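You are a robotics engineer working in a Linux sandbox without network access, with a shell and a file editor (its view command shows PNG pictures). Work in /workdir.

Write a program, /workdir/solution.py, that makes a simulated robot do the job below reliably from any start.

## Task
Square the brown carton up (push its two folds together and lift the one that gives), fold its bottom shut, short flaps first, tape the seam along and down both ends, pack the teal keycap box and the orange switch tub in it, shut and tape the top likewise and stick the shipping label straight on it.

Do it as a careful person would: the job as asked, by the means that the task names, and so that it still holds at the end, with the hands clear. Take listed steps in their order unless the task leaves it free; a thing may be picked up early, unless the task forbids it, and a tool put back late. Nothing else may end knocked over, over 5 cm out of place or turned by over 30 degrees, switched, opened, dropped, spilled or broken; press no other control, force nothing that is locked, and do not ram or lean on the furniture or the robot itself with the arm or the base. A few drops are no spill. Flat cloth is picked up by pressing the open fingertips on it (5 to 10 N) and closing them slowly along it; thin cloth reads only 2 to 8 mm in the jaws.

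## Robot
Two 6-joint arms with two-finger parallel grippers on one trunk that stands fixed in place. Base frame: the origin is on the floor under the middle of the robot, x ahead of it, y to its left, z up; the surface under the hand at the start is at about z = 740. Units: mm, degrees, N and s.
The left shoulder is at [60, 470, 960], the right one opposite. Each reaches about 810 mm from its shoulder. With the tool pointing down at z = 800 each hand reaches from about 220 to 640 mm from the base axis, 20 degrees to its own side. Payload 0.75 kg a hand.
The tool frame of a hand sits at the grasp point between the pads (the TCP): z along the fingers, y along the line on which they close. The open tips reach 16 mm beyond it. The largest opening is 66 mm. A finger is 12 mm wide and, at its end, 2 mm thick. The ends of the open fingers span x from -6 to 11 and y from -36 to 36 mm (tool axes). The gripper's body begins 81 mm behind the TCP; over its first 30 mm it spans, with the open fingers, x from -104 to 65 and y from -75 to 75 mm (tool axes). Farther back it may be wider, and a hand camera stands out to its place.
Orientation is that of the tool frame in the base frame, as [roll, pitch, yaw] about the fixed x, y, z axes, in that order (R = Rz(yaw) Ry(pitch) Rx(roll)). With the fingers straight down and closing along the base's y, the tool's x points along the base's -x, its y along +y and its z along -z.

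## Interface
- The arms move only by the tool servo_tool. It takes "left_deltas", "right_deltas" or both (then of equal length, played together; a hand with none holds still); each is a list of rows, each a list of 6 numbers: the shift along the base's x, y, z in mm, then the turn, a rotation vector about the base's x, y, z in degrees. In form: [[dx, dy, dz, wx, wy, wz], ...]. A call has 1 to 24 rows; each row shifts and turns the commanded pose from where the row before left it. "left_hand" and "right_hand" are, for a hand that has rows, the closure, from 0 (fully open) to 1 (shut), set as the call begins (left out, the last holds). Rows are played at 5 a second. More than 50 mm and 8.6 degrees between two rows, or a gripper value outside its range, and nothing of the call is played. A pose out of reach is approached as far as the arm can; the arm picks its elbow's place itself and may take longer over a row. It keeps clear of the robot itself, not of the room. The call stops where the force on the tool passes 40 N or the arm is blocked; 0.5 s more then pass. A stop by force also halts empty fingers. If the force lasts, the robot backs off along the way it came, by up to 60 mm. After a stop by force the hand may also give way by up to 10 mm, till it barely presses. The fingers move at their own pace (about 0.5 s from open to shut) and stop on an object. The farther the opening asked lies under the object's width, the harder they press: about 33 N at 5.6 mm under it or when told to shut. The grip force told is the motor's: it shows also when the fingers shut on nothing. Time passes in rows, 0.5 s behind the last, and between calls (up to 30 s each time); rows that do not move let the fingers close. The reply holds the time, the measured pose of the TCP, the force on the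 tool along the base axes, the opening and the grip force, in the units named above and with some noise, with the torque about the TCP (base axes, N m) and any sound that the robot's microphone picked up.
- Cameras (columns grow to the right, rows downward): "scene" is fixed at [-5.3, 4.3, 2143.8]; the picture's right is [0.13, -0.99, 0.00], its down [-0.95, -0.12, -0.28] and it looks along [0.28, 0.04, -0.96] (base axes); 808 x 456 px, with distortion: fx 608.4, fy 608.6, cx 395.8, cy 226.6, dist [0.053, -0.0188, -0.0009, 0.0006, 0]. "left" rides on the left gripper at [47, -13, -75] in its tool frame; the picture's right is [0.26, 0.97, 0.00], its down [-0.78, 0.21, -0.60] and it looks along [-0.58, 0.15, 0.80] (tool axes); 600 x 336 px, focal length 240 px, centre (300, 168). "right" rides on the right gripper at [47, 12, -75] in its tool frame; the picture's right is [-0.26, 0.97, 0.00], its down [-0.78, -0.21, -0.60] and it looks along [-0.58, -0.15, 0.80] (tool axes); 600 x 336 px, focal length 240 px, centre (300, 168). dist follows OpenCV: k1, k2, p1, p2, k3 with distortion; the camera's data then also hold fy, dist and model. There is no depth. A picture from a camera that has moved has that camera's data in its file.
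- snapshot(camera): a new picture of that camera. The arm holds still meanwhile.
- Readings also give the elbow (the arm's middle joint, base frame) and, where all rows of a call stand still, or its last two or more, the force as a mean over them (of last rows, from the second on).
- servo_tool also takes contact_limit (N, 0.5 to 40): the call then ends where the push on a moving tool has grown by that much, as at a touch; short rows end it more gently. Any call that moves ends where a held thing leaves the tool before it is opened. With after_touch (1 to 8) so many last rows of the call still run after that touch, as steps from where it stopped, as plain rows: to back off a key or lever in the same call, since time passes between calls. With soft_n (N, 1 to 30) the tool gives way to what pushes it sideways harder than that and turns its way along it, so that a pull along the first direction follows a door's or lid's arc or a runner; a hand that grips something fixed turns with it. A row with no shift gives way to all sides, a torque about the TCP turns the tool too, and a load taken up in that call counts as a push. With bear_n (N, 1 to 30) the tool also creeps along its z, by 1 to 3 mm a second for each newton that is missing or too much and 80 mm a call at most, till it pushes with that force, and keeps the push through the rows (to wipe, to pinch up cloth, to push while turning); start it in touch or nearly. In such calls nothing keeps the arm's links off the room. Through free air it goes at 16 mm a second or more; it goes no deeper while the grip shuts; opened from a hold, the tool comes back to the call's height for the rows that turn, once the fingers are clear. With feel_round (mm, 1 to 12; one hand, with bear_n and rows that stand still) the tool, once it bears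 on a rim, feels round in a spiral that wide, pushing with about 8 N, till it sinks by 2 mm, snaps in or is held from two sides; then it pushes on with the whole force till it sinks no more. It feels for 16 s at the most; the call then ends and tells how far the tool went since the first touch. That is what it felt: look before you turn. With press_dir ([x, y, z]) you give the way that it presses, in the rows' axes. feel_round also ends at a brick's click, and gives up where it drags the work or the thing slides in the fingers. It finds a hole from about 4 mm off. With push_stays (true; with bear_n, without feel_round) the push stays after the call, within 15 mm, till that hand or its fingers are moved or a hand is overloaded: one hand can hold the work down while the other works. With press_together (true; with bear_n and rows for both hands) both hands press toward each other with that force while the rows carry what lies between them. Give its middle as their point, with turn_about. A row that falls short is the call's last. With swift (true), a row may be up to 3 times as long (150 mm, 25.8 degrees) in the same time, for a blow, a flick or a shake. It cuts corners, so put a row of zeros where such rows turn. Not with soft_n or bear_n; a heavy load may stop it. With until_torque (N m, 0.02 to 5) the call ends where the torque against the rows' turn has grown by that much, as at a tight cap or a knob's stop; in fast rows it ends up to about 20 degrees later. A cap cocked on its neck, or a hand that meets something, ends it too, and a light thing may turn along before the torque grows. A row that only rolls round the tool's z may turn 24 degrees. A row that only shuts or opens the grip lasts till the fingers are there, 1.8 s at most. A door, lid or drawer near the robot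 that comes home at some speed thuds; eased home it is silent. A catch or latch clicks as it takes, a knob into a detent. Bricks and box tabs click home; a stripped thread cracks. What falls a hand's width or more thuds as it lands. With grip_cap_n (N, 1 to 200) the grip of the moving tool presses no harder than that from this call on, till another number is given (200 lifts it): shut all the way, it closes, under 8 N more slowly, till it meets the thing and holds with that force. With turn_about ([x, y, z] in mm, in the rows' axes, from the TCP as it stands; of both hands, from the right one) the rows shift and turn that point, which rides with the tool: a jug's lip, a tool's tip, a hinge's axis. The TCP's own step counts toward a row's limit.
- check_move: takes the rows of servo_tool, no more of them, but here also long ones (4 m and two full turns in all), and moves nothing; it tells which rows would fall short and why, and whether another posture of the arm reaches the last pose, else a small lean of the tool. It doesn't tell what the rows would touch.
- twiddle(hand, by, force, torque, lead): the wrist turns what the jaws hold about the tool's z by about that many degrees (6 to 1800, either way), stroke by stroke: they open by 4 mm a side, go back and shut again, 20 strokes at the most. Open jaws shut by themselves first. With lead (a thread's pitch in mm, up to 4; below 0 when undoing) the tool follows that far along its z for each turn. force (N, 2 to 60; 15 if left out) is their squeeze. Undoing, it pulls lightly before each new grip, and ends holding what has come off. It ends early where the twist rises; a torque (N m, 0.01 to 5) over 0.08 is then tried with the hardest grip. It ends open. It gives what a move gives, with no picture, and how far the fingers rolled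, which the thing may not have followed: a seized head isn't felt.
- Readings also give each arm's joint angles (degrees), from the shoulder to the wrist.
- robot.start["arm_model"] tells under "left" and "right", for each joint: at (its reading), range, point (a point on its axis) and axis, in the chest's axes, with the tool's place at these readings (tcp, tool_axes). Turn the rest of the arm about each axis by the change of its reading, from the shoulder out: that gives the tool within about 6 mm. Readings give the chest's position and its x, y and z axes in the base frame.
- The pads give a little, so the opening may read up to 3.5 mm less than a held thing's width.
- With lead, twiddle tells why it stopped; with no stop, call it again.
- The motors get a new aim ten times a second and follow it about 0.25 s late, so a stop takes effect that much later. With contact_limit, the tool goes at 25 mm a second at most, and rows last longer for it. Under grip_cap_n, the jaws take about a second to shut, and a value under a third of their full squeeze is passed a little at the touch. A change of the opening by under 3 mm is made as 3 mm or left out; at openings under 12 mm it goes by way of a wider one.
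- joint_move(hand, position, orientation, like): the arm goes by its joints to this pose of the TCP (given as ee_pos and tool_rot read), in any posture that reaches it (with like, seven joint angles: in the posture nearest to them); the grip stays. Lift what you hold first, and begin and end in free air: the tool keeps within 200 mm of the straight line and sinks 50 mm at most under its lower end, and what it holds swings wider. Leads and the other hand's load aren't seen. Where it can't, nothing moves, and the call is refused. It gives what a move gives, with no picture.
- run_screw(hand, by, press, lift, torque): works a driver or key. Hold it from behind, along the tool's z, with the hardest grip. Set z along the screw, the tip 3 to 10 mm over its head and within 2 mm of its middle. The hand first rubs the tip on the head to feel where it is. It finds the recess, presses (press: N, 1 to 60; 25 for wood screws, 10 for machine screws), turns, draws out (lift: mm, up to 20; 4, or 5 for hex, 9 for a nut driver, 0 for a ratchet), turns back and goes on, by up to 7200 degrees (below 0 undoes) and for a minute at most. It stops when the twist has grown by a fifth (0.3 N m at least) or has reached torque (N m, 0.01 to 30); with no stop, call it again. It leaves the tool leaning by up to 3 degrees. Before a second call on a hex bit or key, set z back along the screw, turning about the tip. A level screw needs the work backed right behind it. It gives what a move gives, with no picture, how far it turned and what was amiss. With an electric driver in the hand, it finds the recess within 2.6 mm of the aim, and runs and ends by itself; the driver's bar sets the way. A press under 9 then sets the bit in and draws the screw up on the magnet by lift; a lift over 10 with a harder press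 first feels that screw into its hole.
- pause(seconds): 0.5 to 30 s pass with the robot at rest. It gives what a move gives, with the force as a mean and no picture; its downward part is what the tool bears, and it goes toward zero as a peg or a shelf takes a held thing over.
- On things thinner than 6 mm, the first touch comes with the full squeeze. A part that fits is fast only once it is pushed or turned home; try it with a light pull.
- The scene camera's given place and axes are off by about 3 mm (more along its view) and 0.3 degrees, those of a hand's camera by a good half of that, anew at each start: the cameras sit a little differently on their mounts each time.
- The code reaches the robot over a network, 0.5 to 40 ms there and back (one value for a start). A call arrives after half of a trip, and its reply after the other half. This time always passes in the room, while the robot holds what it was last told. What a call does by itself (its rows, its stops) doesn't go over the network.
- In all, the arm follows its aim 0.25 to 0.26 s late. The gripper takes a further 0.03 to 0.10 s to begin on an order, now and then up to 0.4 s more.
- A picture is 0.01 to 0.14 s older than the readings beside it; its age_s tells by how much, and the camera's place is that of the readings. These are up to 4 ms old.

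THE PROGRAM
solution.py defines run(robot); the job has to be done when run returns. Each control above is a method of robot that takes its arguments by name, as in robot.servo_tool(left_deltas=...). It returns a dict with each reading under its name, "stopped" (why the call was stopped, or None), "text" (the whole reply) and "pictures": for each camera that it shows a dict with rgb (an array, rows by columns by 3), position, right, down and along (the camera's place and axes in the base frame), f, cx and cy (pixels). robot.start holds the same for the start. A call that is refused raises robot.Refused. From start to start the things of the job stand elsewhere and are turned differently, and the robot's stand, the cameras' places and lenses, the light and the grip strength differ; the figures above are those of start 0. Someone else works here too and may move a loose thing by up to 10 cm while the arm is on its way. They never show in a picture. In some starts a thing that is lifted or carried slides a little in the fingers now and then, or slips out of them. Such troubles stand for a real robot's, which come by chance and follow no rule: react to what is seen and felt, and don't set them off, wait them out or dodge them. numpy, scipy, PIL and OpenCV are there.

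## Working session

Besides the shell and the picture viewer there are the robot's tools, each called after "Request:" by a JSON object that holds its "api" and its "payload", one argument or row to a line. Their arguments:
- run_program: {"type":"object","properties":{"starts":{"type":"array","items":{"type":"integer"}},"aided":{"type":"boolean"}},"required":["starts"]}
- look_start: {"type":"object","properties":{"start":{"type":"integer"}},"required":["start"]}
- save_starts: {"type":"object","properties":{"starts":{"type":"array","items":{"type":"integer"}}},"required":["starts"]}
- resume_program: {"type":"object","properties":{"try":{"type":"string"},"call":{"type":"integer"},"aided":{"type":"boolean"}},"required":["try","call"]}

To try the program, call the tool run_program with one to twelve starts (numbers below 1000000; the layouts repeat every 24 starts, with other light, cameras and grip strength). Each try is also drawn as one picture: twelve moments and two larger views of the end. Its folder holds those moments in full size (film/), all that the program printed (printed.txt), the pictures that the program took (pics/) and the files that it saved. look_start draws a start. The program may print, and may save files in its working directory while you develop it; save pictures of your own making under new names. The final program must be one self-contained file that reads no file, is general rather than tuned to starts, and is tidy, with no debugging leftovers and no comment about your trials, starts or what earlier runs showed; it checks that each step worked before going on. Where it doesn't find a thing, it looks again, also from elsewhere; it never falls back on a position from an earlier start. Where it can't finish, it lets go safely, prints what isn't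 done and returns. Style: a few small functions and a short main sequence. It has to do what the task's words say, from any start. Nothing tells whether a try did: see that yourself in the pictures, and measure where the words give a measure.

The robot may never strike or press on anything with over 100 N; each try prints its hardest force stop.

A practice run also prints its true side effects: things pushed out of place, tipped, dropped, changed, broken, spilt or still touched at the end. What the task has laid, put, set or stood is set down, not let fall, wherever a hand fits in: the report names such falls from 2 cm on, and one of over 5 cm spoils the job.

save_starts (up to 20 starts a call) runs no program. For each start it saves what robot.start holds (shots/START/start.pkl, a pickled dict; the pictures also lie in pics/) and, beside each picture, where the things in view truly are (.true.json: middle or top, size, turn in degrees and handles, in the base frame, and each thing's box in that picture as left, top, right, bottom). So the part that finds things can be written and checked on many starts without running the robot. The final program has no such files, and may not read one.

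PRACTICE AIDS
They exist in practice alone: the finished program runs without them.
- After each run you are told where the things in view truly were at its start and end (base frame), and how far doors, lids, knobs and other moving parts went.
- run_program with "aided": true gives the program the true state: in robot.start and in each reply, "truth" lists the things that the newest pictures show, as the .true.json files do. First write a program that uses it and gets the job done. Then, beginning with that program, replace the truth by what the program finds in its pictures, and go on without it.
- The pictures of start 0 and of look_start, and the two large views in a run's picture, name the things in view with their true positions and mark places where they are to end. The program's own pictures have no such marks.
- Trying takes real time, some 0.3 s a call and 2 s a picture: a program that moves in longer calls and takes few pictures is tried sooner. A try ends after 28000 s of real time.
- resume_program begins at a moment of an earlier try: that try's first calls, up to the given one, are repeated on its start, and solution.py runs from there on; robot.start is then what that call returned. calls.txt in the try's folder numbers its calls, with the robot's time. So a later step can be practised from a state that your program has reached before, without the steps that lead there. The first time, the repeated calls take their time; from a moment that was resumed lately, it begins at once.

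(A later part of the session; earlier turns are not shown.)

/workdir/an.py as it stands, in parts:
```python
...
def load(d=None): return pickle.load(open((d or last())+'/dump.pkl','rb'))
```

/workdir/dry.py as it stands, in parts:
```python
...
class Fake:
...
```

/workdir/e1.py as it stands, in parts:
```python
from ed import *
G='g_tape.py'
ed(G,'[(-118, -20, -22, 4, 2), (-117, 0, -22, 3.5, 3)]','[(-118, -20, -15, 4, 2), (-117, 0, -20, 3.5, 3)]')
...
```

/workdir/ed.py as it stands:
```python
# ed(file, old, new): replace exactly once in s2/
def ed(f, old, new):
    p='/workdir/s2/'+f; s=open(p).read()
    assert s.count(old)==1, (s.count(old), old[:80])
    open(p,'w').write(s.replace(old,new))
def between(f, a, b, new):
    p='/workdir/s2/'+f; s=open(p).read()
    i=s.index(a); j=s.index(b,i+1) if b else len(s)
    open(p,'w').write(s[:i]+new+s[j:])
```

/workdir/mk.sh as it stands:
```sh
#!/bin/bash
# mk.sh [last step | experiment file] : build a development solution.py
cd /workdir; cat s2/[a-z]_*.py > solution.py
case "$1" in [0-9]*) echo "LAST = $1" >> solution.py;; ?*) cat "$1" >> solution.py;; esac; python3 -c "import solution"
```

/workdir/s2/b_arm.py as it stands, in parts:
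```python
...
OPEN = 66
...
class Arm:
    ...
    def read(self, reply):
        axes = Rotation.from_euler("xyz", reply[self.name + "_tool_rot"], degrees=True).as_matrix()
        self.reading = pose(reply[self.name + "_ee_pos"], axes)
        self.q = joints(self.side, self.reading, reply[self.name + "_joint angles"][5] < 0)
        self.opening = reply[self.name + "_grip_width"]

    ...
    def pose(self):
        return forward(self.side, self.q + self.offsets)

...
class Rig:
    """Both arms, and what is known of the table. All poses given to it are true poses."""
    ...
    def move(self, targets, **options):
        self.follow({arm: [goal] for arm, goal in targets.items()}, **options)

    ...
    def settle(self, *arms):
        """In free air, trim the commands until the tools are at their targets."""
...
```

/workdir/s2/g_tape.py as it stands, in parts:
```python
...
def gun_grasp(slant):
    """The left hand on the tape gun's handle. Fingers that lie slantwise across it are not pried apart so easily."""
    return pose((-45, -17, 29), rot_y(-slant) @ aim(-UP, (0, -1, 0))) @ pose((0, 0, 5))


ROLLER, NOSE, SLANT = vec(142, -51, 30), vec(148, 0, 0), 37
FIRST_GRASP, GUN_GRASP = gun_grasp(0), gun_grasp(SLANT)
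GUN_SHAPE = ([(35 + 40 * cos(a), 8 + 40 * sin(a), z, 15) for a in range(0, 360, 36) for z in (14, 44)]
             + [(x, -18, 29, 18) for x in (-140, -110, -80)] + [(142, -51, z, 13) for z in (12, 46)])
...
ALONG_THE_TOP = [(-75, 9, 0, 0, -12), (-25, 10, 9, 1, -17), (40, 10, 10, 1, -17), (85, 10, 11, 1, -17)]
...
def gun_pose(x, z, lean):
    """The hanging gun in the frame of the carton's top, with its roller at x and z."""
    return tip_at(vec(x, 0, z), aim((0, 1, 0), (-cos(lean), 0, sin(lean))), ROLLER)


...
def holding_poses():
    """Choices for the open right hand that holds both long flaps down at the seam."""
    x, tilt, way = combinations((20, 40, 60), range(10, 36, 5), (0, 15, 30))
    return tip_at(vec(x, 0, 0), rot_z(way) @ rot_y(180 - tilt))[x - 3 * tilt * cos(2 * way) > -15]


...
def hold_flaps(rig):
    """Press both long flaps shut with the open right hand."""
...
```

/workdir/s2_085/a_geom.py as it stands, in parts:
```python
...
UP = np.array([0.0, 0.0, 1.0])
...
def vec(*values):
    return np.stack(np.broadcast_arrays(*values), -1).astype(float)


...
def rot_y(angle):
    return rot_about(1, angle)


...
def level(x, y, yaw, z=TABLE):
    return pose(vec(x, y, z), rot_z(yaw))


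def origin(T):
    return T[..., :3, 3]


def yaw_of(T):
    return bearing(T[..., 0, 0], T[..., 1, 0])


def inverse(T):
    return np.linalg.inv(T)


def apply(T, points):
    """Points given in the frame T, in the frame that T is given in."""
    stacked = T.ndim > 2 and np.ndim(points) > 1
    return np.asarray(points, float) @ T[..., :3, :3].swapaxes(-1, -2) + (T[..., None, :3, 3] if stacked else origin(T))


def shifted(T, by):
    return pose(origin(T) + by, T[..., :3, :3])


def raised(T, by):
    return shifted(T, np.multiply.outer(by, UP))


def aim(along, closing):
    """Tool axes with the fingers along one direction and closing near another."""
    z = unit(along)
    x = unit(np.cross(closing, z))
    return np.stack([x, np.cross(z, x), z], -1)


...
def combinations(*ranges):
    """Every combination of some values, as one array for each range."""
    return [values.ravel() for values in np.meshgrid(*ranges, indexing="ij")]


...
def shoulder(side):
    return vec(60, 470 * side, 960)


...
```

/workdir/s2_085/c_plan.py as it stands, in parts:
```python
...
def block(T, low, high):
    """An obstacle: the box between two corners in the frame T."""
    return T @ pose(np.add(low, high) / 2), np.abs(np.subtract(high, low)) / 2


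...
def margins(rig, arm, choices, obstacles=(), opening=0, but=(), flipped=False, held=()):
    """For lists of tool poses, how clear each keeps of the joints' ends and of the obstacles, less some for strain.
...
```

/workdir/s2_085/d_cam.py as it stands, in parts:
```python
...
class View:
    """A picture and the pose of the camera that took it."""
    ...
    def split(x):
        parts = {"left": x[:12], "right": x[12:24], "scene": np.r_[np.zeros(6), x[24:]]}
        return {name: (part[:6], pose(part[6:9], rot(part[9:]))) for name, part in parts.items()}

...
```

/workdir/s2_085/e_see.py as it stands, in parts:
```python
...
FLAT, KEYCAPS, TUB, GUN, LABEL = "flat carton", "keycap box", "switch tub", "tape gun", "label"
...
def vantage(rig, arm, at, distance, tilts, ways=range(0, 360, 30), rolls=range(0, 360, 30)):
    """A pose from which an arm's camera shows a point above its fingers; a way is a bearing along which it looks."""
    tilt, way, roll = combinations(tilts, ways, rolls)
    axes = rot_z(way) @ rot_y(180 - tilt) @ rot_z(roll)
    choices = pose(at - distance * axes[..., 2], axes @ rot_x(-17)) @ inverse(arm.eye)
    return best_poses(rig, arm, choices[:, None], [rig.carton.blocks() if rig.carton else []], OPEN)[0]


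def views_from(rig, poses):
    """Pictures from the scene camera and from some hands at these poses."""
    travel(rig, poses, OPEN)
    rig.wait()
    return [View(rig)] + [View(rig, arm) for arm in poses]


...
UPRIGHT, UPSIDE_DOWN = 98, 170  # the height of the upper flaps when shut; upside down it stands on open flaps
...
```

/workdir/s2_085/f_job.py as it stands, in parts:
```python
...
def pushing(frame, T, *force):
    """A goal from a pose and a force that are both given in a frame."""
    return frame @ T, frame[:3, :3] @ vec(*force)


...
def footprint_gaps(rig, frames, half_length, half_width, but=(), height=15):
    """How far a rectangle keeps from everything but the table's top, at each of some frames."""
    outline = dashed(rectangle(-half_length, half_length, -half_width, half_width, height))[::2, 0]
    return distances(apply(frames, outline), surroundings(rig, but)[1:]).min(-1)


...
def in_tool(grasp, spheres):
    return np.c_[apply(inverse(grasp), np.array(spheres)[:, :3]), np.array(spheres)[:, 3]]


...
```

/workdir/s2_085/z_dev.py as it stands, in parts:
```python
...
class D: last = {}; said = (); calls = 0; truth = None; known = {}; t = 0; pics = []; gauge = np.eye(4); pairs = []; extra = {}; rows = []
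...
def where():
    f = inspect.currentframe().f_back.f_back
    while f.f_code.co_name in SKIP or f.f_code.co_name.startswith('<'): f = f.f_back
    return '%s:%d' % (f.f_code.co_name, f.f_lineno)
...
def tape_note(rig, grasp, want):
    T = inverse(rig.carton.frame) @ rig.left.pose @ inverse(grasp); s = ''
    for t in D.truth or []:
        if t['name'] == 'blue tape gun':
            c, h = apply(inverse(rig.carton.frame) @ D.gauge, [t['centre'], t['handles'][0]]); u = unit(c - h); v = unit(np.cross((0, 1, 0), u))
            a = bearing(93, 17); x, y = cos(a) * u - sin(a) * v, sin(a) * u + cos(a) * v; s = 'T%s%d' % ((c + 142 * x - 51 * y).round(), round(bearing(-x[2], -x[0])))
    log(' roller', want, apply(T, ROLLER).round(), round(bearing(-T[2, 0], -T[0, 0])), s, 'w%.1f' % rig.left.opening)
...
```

View /workdir/v/a.png

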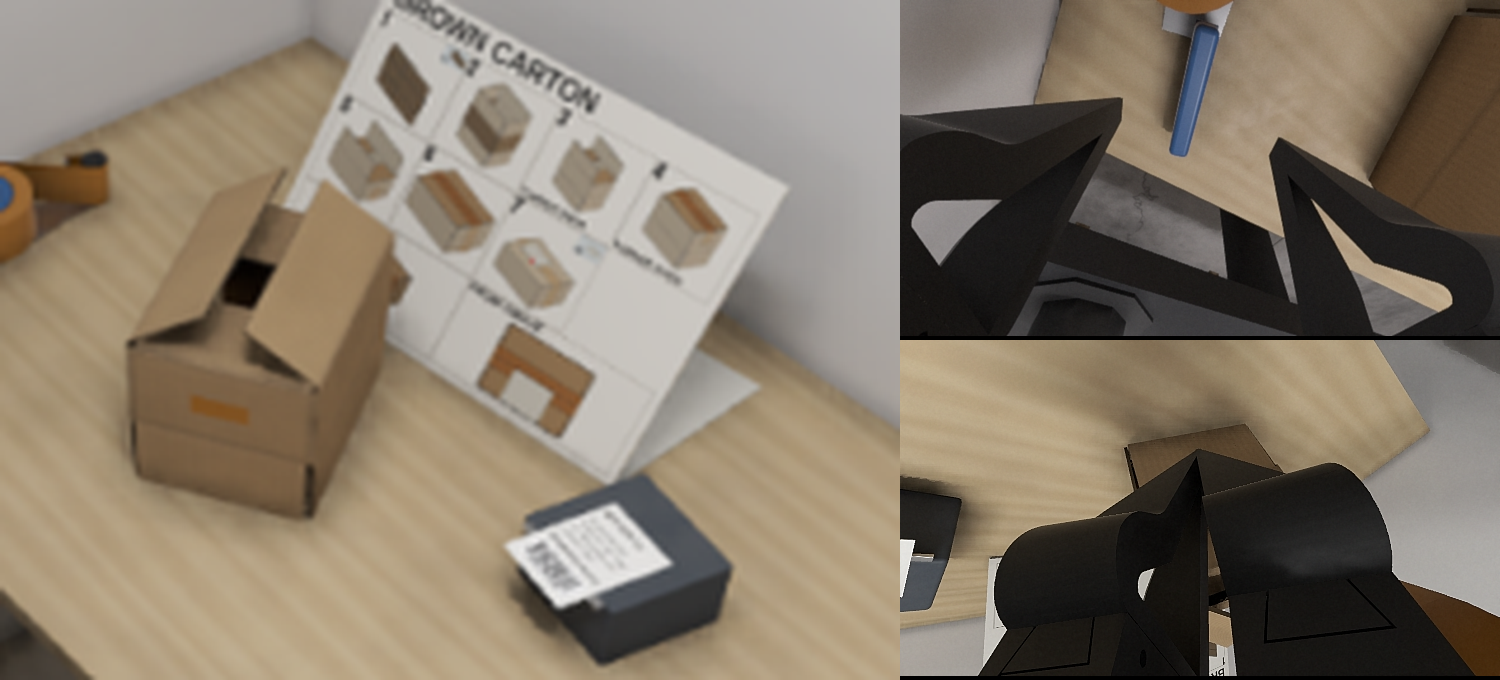

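```bash
cd /workdir; grep -n "PIC" runs/086_start4/log.txt | tail -12 | cut -c1-100; python3 -c "
from PIL import Image
import glob
d='runs/086_start4/pics/'
o=Image.new('RGB',(1500,840))
for i,f in enumerate(['408_left','425_right','430_right']):
    o.paste(Image.open(d+f+'.png').resize((750,420),Image.LANCZOS),((i%2)*750,(i//2)*420))
a=Image.open(d+'407_scene.png'); o.paste(a.crop((0,90,250,230)).resize((750,420),Image.LANCZOS),(750,420))
o.save('v/a.png')"
```

```text
138: #366 PIC 16 left
156: #381 PIC 17 scene
157: #382 PIC 18 right
162: #386 PIC 19 scene
163: #387 PIC 20 right
176: #396 PIC 21 right
178: #397 PIC 22 scene
237: #429 PIC 23 right
241: #432 PIC 24 right
262: #449 PIC 25 scene
263: #450 PIC 26 left
264: #451 PIC 27 right
```

View /workdir/v/a.png

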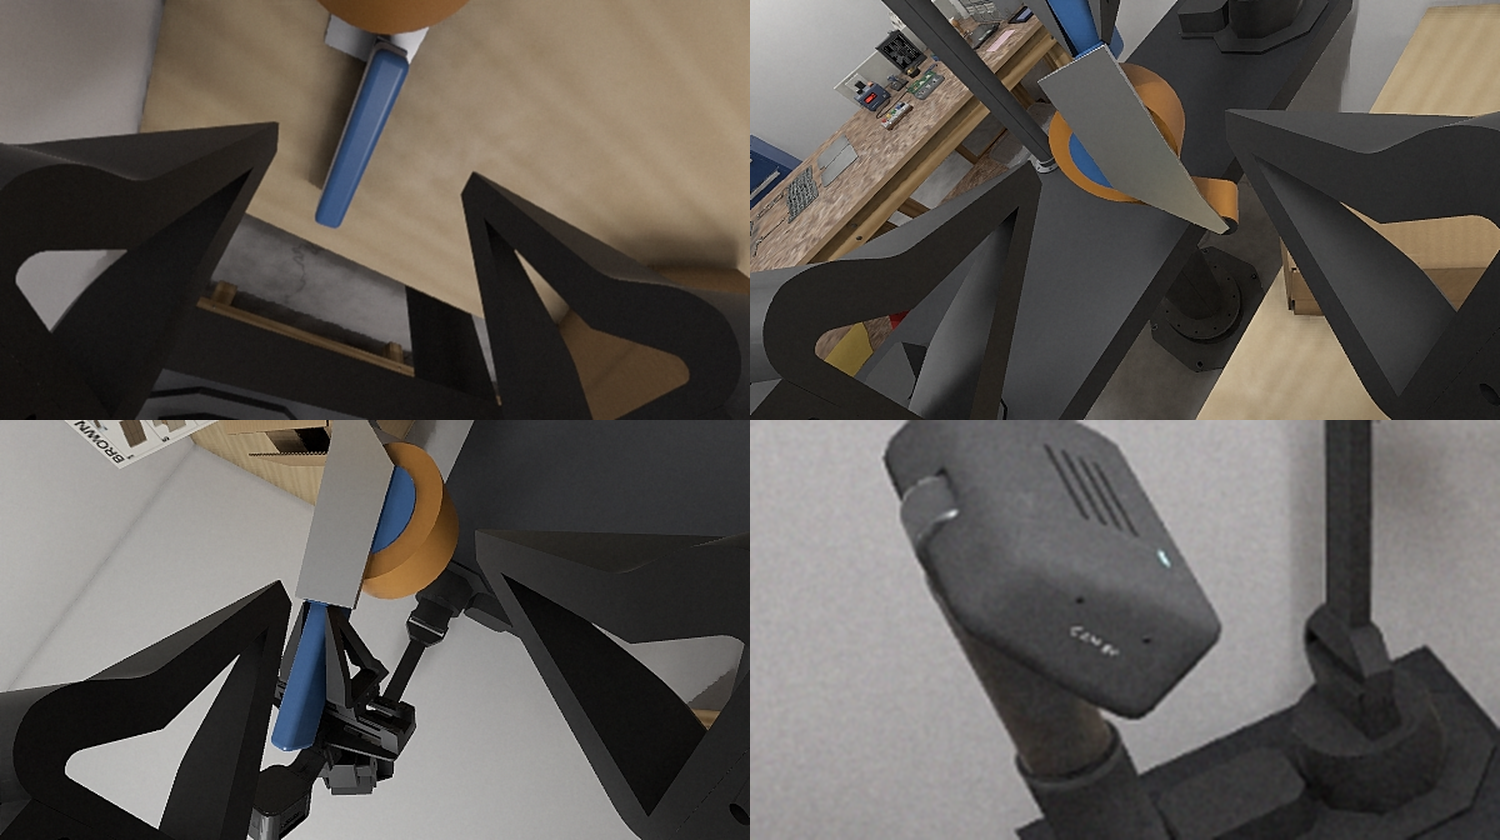

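```bash
cd /workdir; sed -n 138,165p runs/086_start4/log.txt | cut -c1-130; sed -n 17,30p s2/z_dev.py
```

```text
 #366 PIC 16 left
find tape gun m0.60 q0.37 [512 539] 11 err [1.9 2.3] 0.2
 #367 grasp_gun:1737 l[470 515 810] e[-1  1  2] F[1 0 3] w49.6    C348,154,-148 fbf=52 lbf=88
 #368 grasp_gun:1738 l[471 513 808] e[ 0  0 -1] F[-6  0  1] w49.6    C348,154,-148 fbf=52 lbf=88
 #369 grasp_gun:1738 l[471 514 808] e[0 0 0] F[-1  0 -3] w49.6    C348,154,-148 fbf=52 lbf=88
 #370 grasp_gun:1739 l[470 514 763] e[-1  1 -1] F[1 0 3] w49.6    C348,154,-148 fbf=52 lbf=88
 #371 grasp_gun:1740 l[470 513 762] e[-1 -1 -1] F[-3  0  4] w23.6    C348,154,-148 fbf=52 lbf=88
 #372 raise_gun:1749 l[525 531 873] e[ 0 -1 -1] F[-8 -1 -1] w23.6 slip[ 2 -8 -2]    C348,154,-148 fbf=52 lbf=88
 #373 raise_gun:1750 l[525 532 873] e[1 0 0] F[-9  0 -2] w22.8 slip[ 2 -8 -2]    C348,154,-148 fbf=52 lbf=88
 #374 raise_gun:1751 l[503 465 901] e[  94  159 -308] F[ 9  1 -2] w22.7 slip[ 0 -8 -2]    C348,154,-148 bbf=45 fbf=52 lbf=88 rbf=8
 #375 raise_gun:1751 l[457 417 921] e[  48  110 -288] F[ 7  1 -2] w22.7 slip[-3 -8 -2]    C348,154,-148 bbf=45 bw=91 fbf=52 lbf=88
 #376 raise_gun:1751 l[ 414  403 1129] e[  5  96 -81] F[6 0 0] w21.9 slip[ 13 -10  -5]    C348,154,-148 bbf=45 fbf=52 lbf=88 rbf=8
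 #377 raise_gun:1751 l[ 409  305 1209] e[ 0 -1 -1] F[ 0  2 -8] w21.9 slip[ 13 -10  -6]    C348,154,-148 bbf=45 bw=91 fbf=52 lbf=88
 route measure_gun:1785 l 4 16
 #378 measure_gun:1785 l[ 210  -28 1153] e[ 0  2 -6] F[ 0  9 -8] w21.9 slip[13 -9 -5]    C348,154,-148 bbf=45 bw=91 fbf=52 lbf=88 
 plan measure_gun:1788 r 16
 #379 measure_gun:1788 r[ 329 -120 1160] e[ 0  1 -1] F[-9 -5 -4] w65.6 slip[12 -9 -5]    C348,154,-148 bbf=45 bw=91 fbf=52 lbf=88 
 #380 measure_gun:1788 slip[13 -9 -5]    C348,154,-148 bbf=45 bw=91 fbf=52 lbf=88 rbf=88 rw=88
 #381 PIC 17 scene
 #382 PIC 18 right
 plan measure_gun:1788 r 19
 #383 measure_gun:1788 r[ 183 -152 1143] e[ 17  29 -19] F[2 4 5] w65.6 slip[12 -9 -5]    C348,154,-148 bbf=45 bw=91 fbf=52 lbf=88 
 #384 measure_gun:1788 r[ 168 -180 1161] e[ 2  1 -1] F[1 3 3] w65.6 slip[13 -9 -4]    C348,154,-148 bbf=45 bw=91 fbf=52 lbf=88 rbf
 #385 measure_gun:1788 slip[13 -9 -5]    C348,154,-148 bbf=45 bw=91 fbf=52 lbf=88 rbf=88 rw=88
 #386 PIC 19 scene
 #387 PIC 20 right
gun q0.44 [ -7.7   2.1  -7.8   0.3 -12.3   0.6] true [12.5 -9.4 -4.7] roller err [-2.1 -4.2  4.1]
 #388 stage:2232 slip[12 -9 -5]    C348,154,-148 bbf=45 bw=91 fbf=52 lbf=88 lw=88 rbf=88 rw=88
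def note(rig, r, args):
    arms = [a for a in rig.arms if a.name + '_deltas' in args or args.get('hand') == a.name]
    s = ' #%d %s ' % (D.calls, where())
    for a in arms: s += '%s%s e%s F%s w%.1f ' % (a.name[0], np.int32(origin(a.pose)), np.int32(np.rint(difference(a.target, a.pose)[:3])), np.int32(r[a.name + '_ft_force']), a.opening); D.grip = max(getattr(D, 'grip', 0), r[a.name + '_gripper_force'])
    for t in D.truth or []:
        if rig.left.weight and t['name'] == 'blue tape gun': s += 'slip%s ' % np.int32(np.rint(true_slip(rig, t)[0]))
    for t in D.truth or []:
        n = t['name']
        if 'centre' in t and n.split()[-1] in ('box', 'tub', 'gun', 'carton', 'feeder', 'wall'):
            if n in D.last and norm(np.subtract(t['centre'], D.last[n][0])) > 30 and abs(t['centre'][2] - D.last[n][0][2]) < 3 and not any(len(a.held) for a in rig.arms if norm(origin(a.pose) - t['centre']) < 120) and where().split(':')[0] not in ('slide_flat', 'swivel', 'stand_up', 'take_between', 'push_folds') and n not in D.said:
                log('MOVED', n, D.last[n], t['centre'], '#%d' % D.calls, where(), [np.int32(origin(a.pose) - D.last[n][0]) for a in rig.arms]) if D.calls - D.last[n][1] < 4 and (not n.endswith('wall') or n.split()[-2] == 'back') else 0
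            D.last[n] = t['centre'], D.calls
    extra = [l for l in r['text'].split('\n') if not l.startswith(('left', 'right', 'chest', 't:', 'truth', 'stops so far', 'stopped in row'))]
    log(s, ('STOP ' + r['stopped'][:120]) if r['stopped'] else '', extra or '', tstate())
```

```bash
cd /workdir; cat > ex/t3.py <<'EOF'

def experiment(rig):
    grasp = D.extra['grasp']
    (left, right), carton = rig.arms, rig.carton
    def roller(): return apply(inverse(carton.frame) @ left.pose @ inverse(grasp), ROLLER)
    def lead(stations, step=6, pic=False):
        for x, z, lean, forward_push, upward_push in stations:
            rig.heard = ""
            rig.move({left: pushing(carton.frame, gun_pose(x, z, lean) @ grasp, forward_push, 0, upward_push)}, step=step)
            if pic: View(rig, right)
            tape_note(rig, grasp, (round(x), z, lean, forward_push, upward_push, rig.heard))
    held = hold_flaps(rig)
    lead([(-140, 20, -4, 0, 0), (-130, -50, -4, 0, 0)], step=15)
    rig.settle(left)
    lead([(-122, -50, -4, 0.5, 0)], step=2)
    for push in (1, 1.5, 2, 2.5, 3, 3.5, 4, 4.5, 5, 5.5, 6):
        lead([(roller()[0], -38, -4, push, 0)]); h = rig.heard
        lead([(roller()[0], -52, -4, push, 0)]); h += rig.heard
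        if "rip" in h or roller()[0] > -70: break
    for z in (-38, -24, -10, 2):
        lead([(roller()[0], z, -4, push + .5, 0)])
    View(rig, right)
    lead([(-126, 5, -4, 0, 0), (-126, 28, -4, 0, 0), (-98, 28, -4, 0, 0), (-96, 10, -4, 0, -9)])
    rig.move({right: raised(held, 60)}, step=12)
    rig.move({right: shifted(held, 60 * UP - 170 * carton.frame[:3, 1])})
    lead(ALONG_THE_TOP, step=10)
    lead([(85, 90, 10, 0, 0)], step=10)
    frame = carton.frame
    views_from(rig, {right: vantage(rig, right, apply(frame, (-100, 0, -20)), 300, (45, 55), yaw_of(frame) + vec(25, 35, 45))})
EOF
./mk.sh ex/t3.py
```

```text
(no output)
```

Request:
{"api": "resume_program", "payload": {
  "try": "086_start4",
  "call": 388,
  "aided": true
}}

```text
start 4: the program ran to its end; ended at 687 s after 52 calls; force stops 0; side effects: parcel gun is still touched; picture: runs/087_start4/film.png
truly, at the start (base frame, mm): teal keycap box middle [411.0, -232.0, 756.0], turned -144.0 degrees; brown carton inside top [414.0, 258.0, 818.0], turned -54.0 degrees; orange switch tub middle [457.0, -50.0, 771.0], turned 177.0 degrees; shipping label middle [634.0, -122.0, 815.0], turned -101.0 degrees; brown carton left bottom flap middle [363.0, 259.0, 748.0], turned to 0.0 degrees (shut 90.0, open 0.0); brown carton left wall middle [428.0, 306.0, 748.0], turned to 2.0 degrees (shut 90.0, open 0.0); brown carton front bottom flap middle [378.0, 232.0, 742.0], turned to 0.0 degrees (shut 90.0, open 0.0); brown carton left top flap middle [493.0, 353.0, 748.0], turned to 0.0 degrees (shut 90.0, open 0.0); brown carton front top flap middle [513.0, 331.0, 742.0], turned to 0.0 degrees (shut 90.0, open 0.0); brown carton back bottom flap middle [466.0,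 111.0, 751.0], turned to 0.0 degrees (shut 90.0, open 0.0); brown carton back wall middle [534.0, 160.0, 751.0], turned to 178.0 degrees (shut 90.0, open 0.0); brown carton back top flap middle [602.0, 209.0, 751.0], turned to 0.0 degrees (shut 90.0, open 0.0); blue tape gun middle [504.0, 537.0, 769.0], turned 11.0 degrees
truly, at the end (base frame, mm): brown carton middle [349.0, 152.0, 861.0], turned -148.0 degrees; teal keycap box middle [419.0, -338.0, 756.0], turned 179.0 degrees; brown carton inside top [390.0, 87.0, 901.0], turned -148.0 degrees; orange switch tub middle [580.0, -338.0, 771.0], turned 135.0 degrees; shipping label middle [634.0, -122.0, 815.0], turned -101.0 degrees; blue tape gun middle [437.0, 116.0, 1148.0], turned -154.0 degrees; brown carton right bottom flap middle [330.0, 47.0, 903.0], turned to 90.0 degrees (shut 90.0, open 0.0); brown carton right wall middle [297.0, 28.0, 861.0], turned to 87.5 degrees (shut 90.0, open 0.0); brown carton back bottom flap middle [405.0, 51.0, 907.0], turned to 90.3 degrees (shut 90.0, open 0.0); brown carton front bottom flap middle [369.0, 119.0, 907.0], turned to 90.3 degrees (shut 90.0, open 0.0); brown carton back wall middle [425.0, 18.0, 861.0], turned to 92.5 degrees (shut 90.0, open 0.0); brown carton left bottom flap middle [444.0, 123.0, 903.0], turned to 90.0 degrees (shut 90.0, open 0.0); brown carton right top flap middle [296.0, 28.0, 782.0], turned to -0.0 degrees (shut 90.0, open 0.0); brown carton left wall middle [478.0, 142.0, 861.0], turned to 87.5 degrees (shut 90.0, open 0.0); brown carton back top flap middle [425.0, 19.0, 778.0], turned to 1.5 degrees (shut 90.0, open 0.0); brown carton front top flap middle [349.0, 152.0, 778.0], turned to 0.2 degrees (shut 90.0, open 0.0)
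truly, parts that move: brown carton left bottom flap turns from 90 (shut) to 0 (open) degrees: 0 at the start, 0 to 110.3 on the way, 90 at the end; brown carton left wall turns from 90 (shut) to 0 (open) degrees: 2 at the start, 2 to 91.7 on the way, 87.5 at the end; brown carton front bottom flap turns from 90 (shut) to 0 (open) degrees: 0 at the start, -6.2 to 90.3 on the way, 90.3 at the end; brown carton left top flap turns from 90 (shut) to 0 (open) degrees: 0 at the start, 0 to 0.3 on the way, 0.3 at the end; brown carton front top flap turns from 90 (shut) to 0 (open) degrees: 0 at the start, -1.1 to 3.8 on the way, 0.2 at the end; brown carton back bottom flap turns from 90 (shut) to 0 (open) degrees: 0 at the start, -0.8 to 90.3 on the way, 90.3 at the end; brown carton back wall turns from 90 (shut) to 0 (open) degrees: 178 at the start, 88.3 to 178 on the way, 92.5 at the end; brown carton back top flap turns from 90 (shut) to 0 (open) degrees: 0 at the start, -2.2 to 2.6 on the way, 1.5 at the end
```

```bash
cd /workdir; grep "^ roller" runs/087_start4/log.txt | sed -E 's/ roller //; s/\. / /g; s/  +/ /g'; python3 -c "
from PIL import Image
import glob
f=sorted(glob.glob('runs/087_start4/pics/*right.png')); print(f)
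o=Image.new('RGB',(1500,420))
for i,n in enumerate(f[-2:]): o.paste(Image.open(n).resize((750,420),Image.LANCZOS),(i*750,0))
o.save('v/a.png')"
```

```text
(-140, 20, -4, 0, 0, '') [-140 3 19.] -4 T[-142 -2 17.]-4 w21.9
(-130, -50, -4, 0, 0, '') [-129 5 -53.] -5 T[-134 0 -56.]-4 w21.9
(-122, -50, -4, 0.5, 0, '') [-122 -1 -48.] -4 T[-125 -5 -49.]-4 w21.9
(-122, -38, -4, 1, 0, '') [-119 -1 -36.] -4 T[-123 -6 -39.]-4 w21.9
(-119, -52, -4, 1, 0, '') [-119 -0 -47.] -4 T[-122 -3 -49.]-4 w21.9
(-119, -38, -4, 1.5, 0, '') [-118 -0 -37.] -4 T[-124 -3 -39.]-3 w21.9
(-118, -52, -4, 1.5, 0, '') [-118 -1 -47.] -4 T[-123 -4 -50.]-3 w21.9
(-118, -38, -4, 2, 0, '') [-117 -0 -37.] -4 T[-122 -3 -40.]-3 w21.9
(-117, -52, -4, 2, 0, '') [-117 -1 -49.] -4 T[-123 -4 -52.]-3 w21.9
(-117, -38, -4, 2.5, 0, '') [-117 0 -35.] -4 T[-122 -3 -38.]-3 w21.9
(-117, -52, -4, 2.5, 0, '') [-117 -1 -47.] -4 T[-123 -6 -49.]-3 w21.9
(-117, -38, -4, 3, 0, '') [-114 -0 -33.] -4 T[-122 -4 -37.]-2 w22.0
(-114, -52, -4, 3, 0, '') [-114 -1 -49.] -4 T[-123 -5 -53.]-2 w22.0
(-114, -38, -4, 3.5, 0, '') [-112 -0 -35.] -4 T[-123 -5 -39.]-2 w22.1
(-112, -52, -4, 3.5, 0, '') [-111 -1 -49.] -4 T[-123 -6 -53.]-1 w22.2
(-111, -38, -4, 4, 0, '') [-108 -0 -35.] -5 T[-123 -3 -41.]-1 w22.4
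(-108, -52, -4, 4, 0, '') [-106 -2 -48.] -4 T[-121 -4 -54.]0 w22.6
(-106, -38, -4, 4.5, 0, '') [-103 -1 -37.] -4 T[-122 -3 -44.]1 w22.8
(-103, -52, -4, 4.5, 0, '') [-101 -1 -50.] -5 T[-123 -3 -56.]2 w23.0
(-101, -38, -4, 5, 0, ' rip') [-98 -1 -37.] -5 T[-122 -3 -44.]2 w23.2
(-98, -52, -4, 5, 0, '') [-97 -3 -47.] -5 T[-122 -5 -55.]3 w23.2
(-97, -38, -4, 5.5, 0, '') [-97 -1 -36.] -4 T[-121 -5 -44.]2 w23.3
(-97, -24, -4, 5.5, 0, ' rip') [-97 -0 -23.] -4 T[-123 -2 -31.]3 w23.3
(-97, -10, -4, 5.5, 0, ' rip') [-96 -1 -9.] -4 T[-121 -4 -16.]3 w23.4
(-96, 2, -4, 5.5, 0, ' rip') [-94 -2 7.] -4 T[-120 -3 -1.]3 w23.4
(-126, 5, -4, 0, 0, '') [-126 -1 8.] -4 T[-132 -5 3.]-3 w21.8
(-126, 28, -4, 0, 0, '') [-129 -1 31.] -4 T[-135 -4 25.]-2 w21.8
(-98, 28, -4, 0, 0, '') [-99 0 28.] -4 T[-104 -4 23.]-3 w21.8
(-96, 10, -4, 0, -9, '') [-100 -3 14.] -3 T[-103 -4 10.]-3 w21.9
(-75, 9, 0, 0, -12, ' rip') [-81 -3 14.] 0 T[-85 -6 9.]1 w21.8
(-25, 10, 9, 1, -17, ' rip, rip') [-21 -0 13.] 8 T[-26 -0 10.]9 w21.8
(40, 10, 10, 1, -17, ' rip, rip') [43 1 14.] 9 T[41 0 10.]9 w21.8
(85, 10, 11, 1, -17, ' rip') [89 0 13.] 10 T[85 0 9.]10 w21.8
(85, 90, 10, 0, 0, '') [87 1 93.] 10 T[83 -0 89.]10 w21.8
['runs/087_start4/pics/443_right.png', 'runs/087_start4/pics/472_right.png', 'runs/087_start4/pics/488_right.png']
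```

View /workdir/v/a.png

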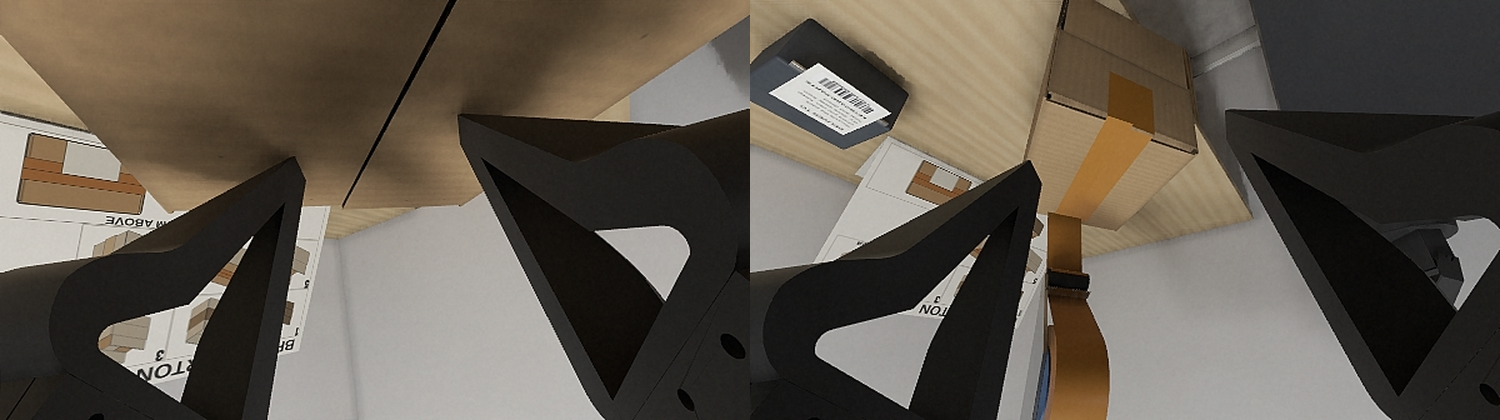

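```bash
cd /workdir; cat > /tmp/e.py <<'EOF'
from ed import *
ed('g_tape.py', 'pose((-45, -17, 29), rot_y(-slant) @ aim(-UP, (0, -1, 0))) @ pose((0, 0, 5))', 'pose((-38, -17, 15), rot_y(-slant) @ aim(-UP, (0, -1, 0))) @ pose((0, 0, -9))')
ed('g_tape.py', 'vec(148, 0, 0), 37', 'vec(148, 0, 0), 44')
EOF
python3 /tmp/e.py; cat > g_.py <<'EOF'
import sys; sys.argv=['x']
exec(open('dry.py').read().split("if __name__")[0])
def rig_of(s):
    fake=Fake(); rig=fake.rig=Rig(fake); rig.__dict__.update(pickle.load(open('/workdir/lay/%d.pkl'%s,'rb')))
    rig.furniture=rig.furniture[:4]+[block(pose(shoulder(arm.side)), (-55, -55, -130), (55, 55, 45)) for arm in rig.arms]
    for n in (FLAT,KEYCAPS,TUB): rig.places.pop(n,None)
    return rig
if __name__=='__main__':
  for s in (4,3,6):
    rig=rig_of(s); print('start',s,'edge',rig.edge, 'label',origin(rig.places[LABEL]).round())
    for far in (60,68):
      ST=np.array([gun_pose(*at) for at in ((-135, -46, -4), (-95,-46,-4),(-98, 28, -4), (40, 12, 8), (130, 0, far), (130, -50, far), (100,-50,far), (150, -50, 35))])
      sites=level(*combinations(np.arange(max(rig.edge+90,300),440,15),range(-60,200,20),range(25,91,5)))
      L=[margins(rig,rig.left,sites[:,None]@raised(ST,top)@GUN_GRASP,held=in_tool(GUN_GRASP,GUN_SHAPE),opening=22) for top in (UPRIGHT,UPSIDE_DOWN)]
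      ok=np.minimum(*L)>-5; S=sites[ok]
      R=[margins(rig,rig.right,S[:,None,None]@np.stack([raised(holding_poses(), top + up) for up in (0, 60)], 1),opening=OPEN).max(1) for top in (UPRIGHT,UPSIDE_DOWN)]
      gap=footprint_gaps(rig,S,109,79)
      sc=np.min([L[0][ok],L[1][ok],*R,gap-10],0)
      for yaw in range(25,91,5):
        m=np.abs(yaw_of(S)-yaw)<1
        if m.any(): i=np.where(m)[0][sc[m].argmax()]; print(' far',far,'yaw',yaw,origin(S[i])[:2],[round(v[i]) for v in (L[0][ok],L[1][ok],*R,gap)], 'n>8',(sc[m]>8).sum())
EOF
python3 g_.py
```

```text
start 4 edge 306.0 label [ 640. -121.  740.]
 far 60 yaw 35 [396.  80.] [10, 15, 20, 20, 93] n>8 1
 far 60 yaw 40 [396. -20.] [18, 18, 20, 20, 95] n>8 13
 far 60 yaw 45 [426.   0.] [18, 18, 20, 19, 104] n>8 14
 far 60 yaw 50 [426.  20.] [17, 18, 19, 19, 125] n>8 9
 far 60 yaw 55 [426.  40.] [17, 18, 19, 19, 131] n>8 7
 far 60 yaw 60 [396.  60.] [17, 17, 19, 19, 104] n>8 3
 far 60 yaw 65 [396.  60.] [17, 17, 19, -6, 108] n>8 0
 far 60 yaw 70 [396. 120.] [17, 17, -999, -999, 114] n>8 0
 far 60 yaw 75 [396. 160.] [17, 17, -999, -999, 120] n>8 0
 far 68 yaw 40 [396.  80.] [12, 18, 19, 19, 95] n>8 3
 far 68 yaw 45 [411.   0.] [17, 18, 20, 20, 112] n>8 14
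 far 68 yaw 50 [426.  20.] [17, 18, 19, 19, 125] n>8 9
 far 68 yaw 55 [426.  40.] [17, 18, 19, 19, 131] n>8 7
 far 68 yaw 60 [396.  60.] [17, 17, 19, 19, 104] n>8 3
 far 68 yaw 65 [396.  60.] [17, 17, 19, -6, 108] n>8 0
 far 68 yaw 70 [396. 120.] [17, 17, -999, -999, 114] n>8 0
 far 68 yaw 75 [411. 160.] [5, 6, -999, -999, 135] n>8 0
start 3 edge 250.0 label [603.  18. 740.]
 far 60 yaw 25 [340. 100.] [2, 5, 20, 20, 38] n>8 0
 far 60 yaw 30 [340. -20.] [2, 18, 20, 20, 37] n>8 0
 far 60 yaw 35 [385.  40.] [15, 18, 20, 20, 59] n>8 13
 far 60 yaw 40 [400. -20.] [18, 18, 20, 20, 29] n>8 28
 far 60 yaw 45 [415.  20.] [17, 18, 20, 19, 34] n>8 32
 far 60 yaw 50 [430.  40.] [17, 18, 19, 19, 33] n>8 31
 far 60 yaw 55 [430.  40.] [17, 18, 19, 19, 40] n>8 23
 far 60 yaw 60 [400.  40.] [17, 17, 19, 19, 75] n>8 15
 far 60 yaw 65 [385.  60.] [17, 17, 19, 18, 97] n>8 1
 far 60 yaw 70 [340. 180.] [8, 8, -999, -999, 58] n>8 0
 far 60 yaw 75 [385. 180.] [8, 9, -999, -999, 109] n>8 0
 far 60 yaw 80 [430. 180.] [13, 13, -999, -999, 95] n>8 0
 far 68 yaw 30 [340.  60.] [2, 17, 20, 20, 37] n>8 0
 far 68 yaw 35 [370. 100.] [7, 17, 20, 20, 67] n>8 0
 far 68 yaw 40 [385.  40.] [17, 18, 20, 19, 64] n>8 17
 far 68 yaw 45 [415.  20.] [17, 18, 20, 19, 34] n>8 32
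 far 68 yaw 50 [430.  40.] [17, 18, 19, 19, 33] n>8 31
 far 68 yaw 55 [430.  40.] [17, 18, 19, 19, 40] n>8 23
 far 68 yaw 60 [400.  40.] [17, 17, 19, 19, 75] n>8 14
 far 68 yaw 65 [340. 120.] [17, 17, 8, -999, 52] n>8 0
 far 68 yaw 70 [355. 160.] [5, 5, -999, -999, 73] n>8 0
 far 68 yaw 75 [400. 160.] [5, 6, -999, -999, 124] n>8 0
start 6 edge 198.0 label [554.  66. 740.]
 far 60 yaw 25 [330.  60.] [2, 18, 20, 20, 28] n>8 0
 far 60 yaw 30 [330. -60.] [2, 9, 20, 20, 27] n>8 0
 far 60 yaw 35 [360. -60.] [7, 18, 20, 20, 57] n>8 0
 far 60 yaw 40 [375. 100.] [14, 18, 20, 19, 27] n>8 12
 far 60 yaw 45 [375.  80.] [17, 18, 19, 19, 27] n>8 12
 far 60 yaw 50 [360.   0.] [17, 18, 20, 20, 29] n>8 16
 far 60 yaw 55 [375.  40.] [17, 17, 20, 19, 29] n>8 19
 far 60 yaw 60 [375.  60.] [17, 17, 19, 19, 40] n>8 17
 far 60 yaw 65 [360.  80.] [17, 17, 19, 19, 66] n>8 3
 far 60 yaw 70 [345. 180.] [17, 17, -999, -999, 63] n>8 0
 far 60 yaw 75 [390. 180.] [17, 17, -999, -999, 81] n>8 0
 far 60 yaw 80 [435. 180.] [17, 17, -999, -999, 31] n>8 0
 far 68 yaw 30 [315. -40.] [0, 17, 20, 20, 12] n>8 0
 far 68 yaw 35 [330. -60.] [2, 18, 20, 20, 27] n>8 0
 far 68 yaw 40 [345. -40.] [4, 18, 20, 20, 44] n>8 0
 far 68 yaw 45 [360. -20.] [13, 18, 20, 20, 26] n>8 10
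 far 68 yaw 50 [360.   0.] [17, 17, 20, 20, 29] n>8 16
 far 68 yaw 55 [375.  40.] [17, 17, 20, 19, 29] n>8 19
 far 68 yaw 60 [375.  60.] [17, 17, 19, 19, 40] n>8 15
 far 68 yaw 65 [300. 180.] [13, 17, -999, -999, 12] n>8 0
 far 68 yaw 70 [345. 180.] [17, 17, -999, -999, 63] n>8 0
 far 68 yaw 75 [390. 180.] [17, 17, -999, -999, 81] n>8 0
```

```bash
cd /workdir; cat s2/d_cam.py | sed -n 95,183p; grep -n "class Carton" -A135 s2/e_see.py
```

```text
    for i, j in itertools.combinations(range(len(views)), 2):
        if found[i] is None or found[j] is None:
            continue
        (rays_i, at_i, text_i), (rays_j, at_j, text_j) = found[i], found[j]
        for best, second in cv2.BFMatcher().knnMatch(text_i, text_j, k=2):
            a, b = best.queryIdx, best.trainIdx
            if best.distance < min(0.7 * second.distance, 220) and norm(at_i[a] - at_j[b]) < 120:
                pairs.append((i, j, rays_i[a], rays_j[b]))
    if len(pairs) < 150:
        raise Failed("the cameras show too little to calibrate the arms")
    return [np.array(column) for column in zip(*pairs)]


def meeting(poses, i, j, rays_i, rays_j):
    """How far pairs of rays miss (pixels), at what height they meet, and pixels per mm of that height."""
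    a = np.einsum("nij,nj->ni", poses[i, :3, :3], rays_i)
    b = np.einsum("nij,nj->ni", poses[j, :3, :3], rays_j)
    base = poses[j, :3, 3] - poses[i, :3, 3]
    across_a, across_b = np.cross(base, a), np.cross(base, b)
    miss = 240 * (across_a * b).sum(1) / np.sqrt((across_a ** 2 + across_b ** 2).sum(1) + 1e-9)
    c = (a * b).sum(1)
    far = ((base * a).sum(1) - c * (base * b).sum(1)) / (1 - c * c + 1e-6)
    return miss, poses[i, 2, 3] + far * a[:, 2], 120 * np.sqrt(np.maximum(1 - c * c, 0)) / np.maximum(far, 100)


def soft(errors, scale):
    """Residuals that count outliers little."""
    return np.sign(errors) * np.sqrt(np.log1p((errors / scale) ** 2))


def adjust(views):
    """Joint offsets and camera mounts under which the views agree; also the share of marks that do."""
    pairs = matches(views)
    spread = np.r_[ARM_SPREAD, ARM_SPREAD, SCENE_SPREAD]

    def split(x):
        parts = {"left": x[:12], "right": x[12:24], "scene": np.r_[np.zeros(6), x[24:]]}
        return {name: (part[:6], pose(part[6:9], rot(part[9:]))) for name, part in parts.items()}

    def meet(x):
        found = split(x)
        return meeting(np.array([view.place(*found[view.name]) for view in views]), *pairs)

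    def errors(x, scale, levels, printed):
        miss, height, gain = meet(x)
        return np.r_[soft(miss, scale), soft(((height - levels) * gain)[printed], scale), x / spread * 3]

    x = np.zeros(len(spread))
    for scale, band in ((20, 0), (5, 0), (1.5, 0), (1, 6), (0.5, 3)):
        miss, height, _ = meet(x)
        levels = PRINTED_LEVELS[np.abs(height[:, None] - PRINTED_LEVELS).argmin(1)]
        printed = (np.abs(height - levels) < band) & (np.abs(miss) < 1.5)
        x = least_squares(errors, x, args=(scale, levels, printed), x_scale=spread, max_nfev=15).x
    return split(x), np.mean(np.abs(meet(x)[0]) < 1.5)


CALIBRATION_POSTURES = {
    "left": [(13, -18, 130, 55, 62, -121), (-3, 10, 121, 64, 57, -99), (33, 46, 42, 0, 106, -60),
             (50, 45, 50, 6, 57, -43), (36, 6, 121, 54, 29, -42), (10, 11, 100, 48, 77, -34),
             (70, 13, 91, -29, 58, 25), (65, 46, 42, -10, 84, 46), (44, 50, 45, 44, 69, 69)],
    "right": [(7, -22, 146, 60, 45, -129), (20, 38, 68, 36, 87, -111), (66, 5, 97, -23, 67, -53),
              (41, 37, 58, -11, 86, -52), (6, 1, 116, 43, 70, -16), (59, 10, 109, -22, 31, 52),
              (40, 36, 47, 23, 92, 36), (10, 8, 99, 53, 66, 37), (39, 17, 106, 69, 28, 54)]}
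PARKED = {"left": vec(5, -25, 118, 0, 80, 0), "right": vec(-25, -25, 125, 0, 75, 0)}


def park(rig, *arms):
    travel(rig, {arm: forward(arm.side, PARKED[arm.name]) for arm in arms or rig.arms}, OPEN)


def calibrate(rig):
    """Find out how far the joints read wrong, from pictures of the table. Returns the pictures."""
    park(rig)
    views = [View(rig)]
    for arm in rig.arms:
        for q in CALIBRATION_POSTURES[arm.name]:
            rig.move({arm: forward(arm.side, vec(*q))}, by_joints=True, step=40, turn=7)
            rig.wait()
            views.append(View(rig, arm))
        park(rig, arm)
    found, agreeing = adjust(views)
    if agreeing < 0.4:
        raise Failed("the arms could not be calibrated")
    rig.scene_mount = found["scene"][1]
    for arm in rig.arms:
        arm.offsets, arm.mount = found[arm.name]
    for view in views:
        view.pose = view.place(*found[view.name])
    return views
247:class Carton:
248-    """The standing carton: its place, its height, how far it is out of square and the angles of its upper flaps."""
249-
250-    def __init__(self, place, top, skew=0, flaps=(0, 0, 0, 0)):
251-        self.top, self.skew, self.flaps = top, skew, np.array(flaps, float)
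252-        self.frame = level(*origin(place)[:2], yaw_of(place), TABLE + top)
253-        self.sizes = [(157, 6 - top), (218, 3 - top)] * 2 + [(146, FLAP), (214, FLAP)] * 2
254-
255-    def panels(self, x, y, yaw, skew, *flaps):
256-        """Frames of the walls and of the flaps, with x outward and y along the hinge."""
257-        across = 77 * vec(sin(skew), cos(skew), 0)
258-        hinges = [pose((107, 0, -6), rot_z(-skew)), pose(across - 3 * UP, rot_z(90)),
259-                  pose((-107, 0, -6), rot_z(180 - skew)), pose(-across - 3 * UP, rot_z(270))]
260-        hinges = [level(x, y, yaw, TABLE + self.top) @ hinge for hinge in hinges]
261-        return np.stack(hinges + [hinge @ pose(axes=rot_y(-angle)) for hinge, angle in zip(hinges, flaps)], -3)
262-
263-    def state(self):
264-        return np.r_[origin(self.frame)[:2], yaw_of(self.frame), self.skew, self.flaps]
265-
266-    def flap(self, which, angle):
267-        return self.panels(*self.state())[which] @ pose(axes=rot_y(-angle))
268-
269-    def blocks(self, which=range(8)):
270-        frames = self.panels(*self.state())
271-        return [block(frames[i], (-2, -self.sizes[i][0] / 2, 0), (2, self.sizes[i][0] / 2, self.sizes[i][1])) for i in which]
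272-
273-    def model(self, states):
274-        frames, dashes = self.panels(*states.T), []
275-        for i, (width, height) in enumerate(self.sizes):
276-            outline = rectangle(0, height, -width / 2, width / 2, 2 * (i < 4))[:, ::-1]
277-            dashes.append(placed(frames[:, i], dashed(outline[:4] if i > 3 else np.roll(outline[:4], 1, 0))))
278-        return np.concatenate(dashes, 1), frames
279-
280-    def fitted(self, views, shift, turn, skew, flaps):
281-        def doubt(states):
282-            angles = states[:, 4:]
283-            return (8 * (1 - np.exp(-((angles - self.flaps) / 20) ** 2)) + np.maximum(angles - 92, 0)).sum(1)
284-
285-        groups = [(0, 1, 2), (0, 1, 2, 3), (3,)] + [(4,), (5,), (6,), (7,)] * bool(flaps)
286-        state, quality = fit(views, self.model, self.state(), (shift, shift, turn, skew, *[flaps] * 4), groups, self.sizes, doubt)
287-        return type(self)(level(*state[:3]), self.top, state[3], state[4:]), quality
288-
289-    def sought(self, views, skew=5):
290-        """The carton as some views show it, even if it has been moved; None if it does not fit them."""
291-        flaps, enough = (90, 0.2) if self.flaps.min() < 90 else (0, 0.17)
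292-        found = [self.fitted(views, 25, 10, skew, flaps)]
293-        if found[0][1] < enough + 0.035:
294-            states = self.state() + np.random.default_rng(0).uniform(-1, 1, (16, 1500, 8)) * vec(190, 190, 60, 0, 0, 0, 0, 0)
295-            scores = np.array([support(views, self.model(some)[0], None, (), 9)[0] for some in states])
296-            hopeful = states.reshape(-1, 8)[np.argsort(-scores.ravel())[:60]]
297-            while len(hopeful) and len(found) < 6:
298-                found.append(type(self)(level(*hopeful[0, :3]), self.top, self.skew, self.flaps).fitted(views, 22, 10, skew, flaps))
299-                hopeful = hopeful[norm(hopeful - hopeful[0]) > 25]
300-        carton, quality = max(found, key=lambda pair: pair[1])
301-        carton_note(self, carton, quality, len(views))  # DEV
302-        return carton if quality > enough else None
303-
304-
305-class LyingCarton(Carton):
306-    """The squared carton as it lies on a long wall. Its place is that of the middle of this wall."""
307-
308-    def panels(self, x, y, yaw, *angles):
309-        frames = super().panels(0, 0, 0, *angles)
310-        hinge = level(x, y, yaw) @ pose((0, -47, 2), rot_x(90) @ rot_z(270))
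311-        return (hinge @ inverse(frames[..., LEFT, :, :]))[..., None, :, :] @ frames
312-
313-
314-def views_of_carton(rig, arms, distance=400, ways=(75, 90, 105)):
315-    """Pictures of the carton from above and from the sides of some arms."""
316-    at = origin(rig.carton.frame) - 15 * UP
317-    return views_from(rig, {arm: vantage(rig, arm, at, distance, (35, 45), np.multiply(ways, -arm.side)) for arm in arms})
318-
319-
320-def observe(rig, skew=5):
321-    """Look at the carton and bring what is known of it up to date. Returns the pictures."""
322-    for look in ((), (440, (45, 60))):
323-        views = views_of_carton(rig, rig.arms, *look)
324-        found = rig.carton.sought(views, skew)
325-        if found:
326-            rig.carton = found
327-            return views
328-    raise Failed("the carton is not to be seen as it should be")
```

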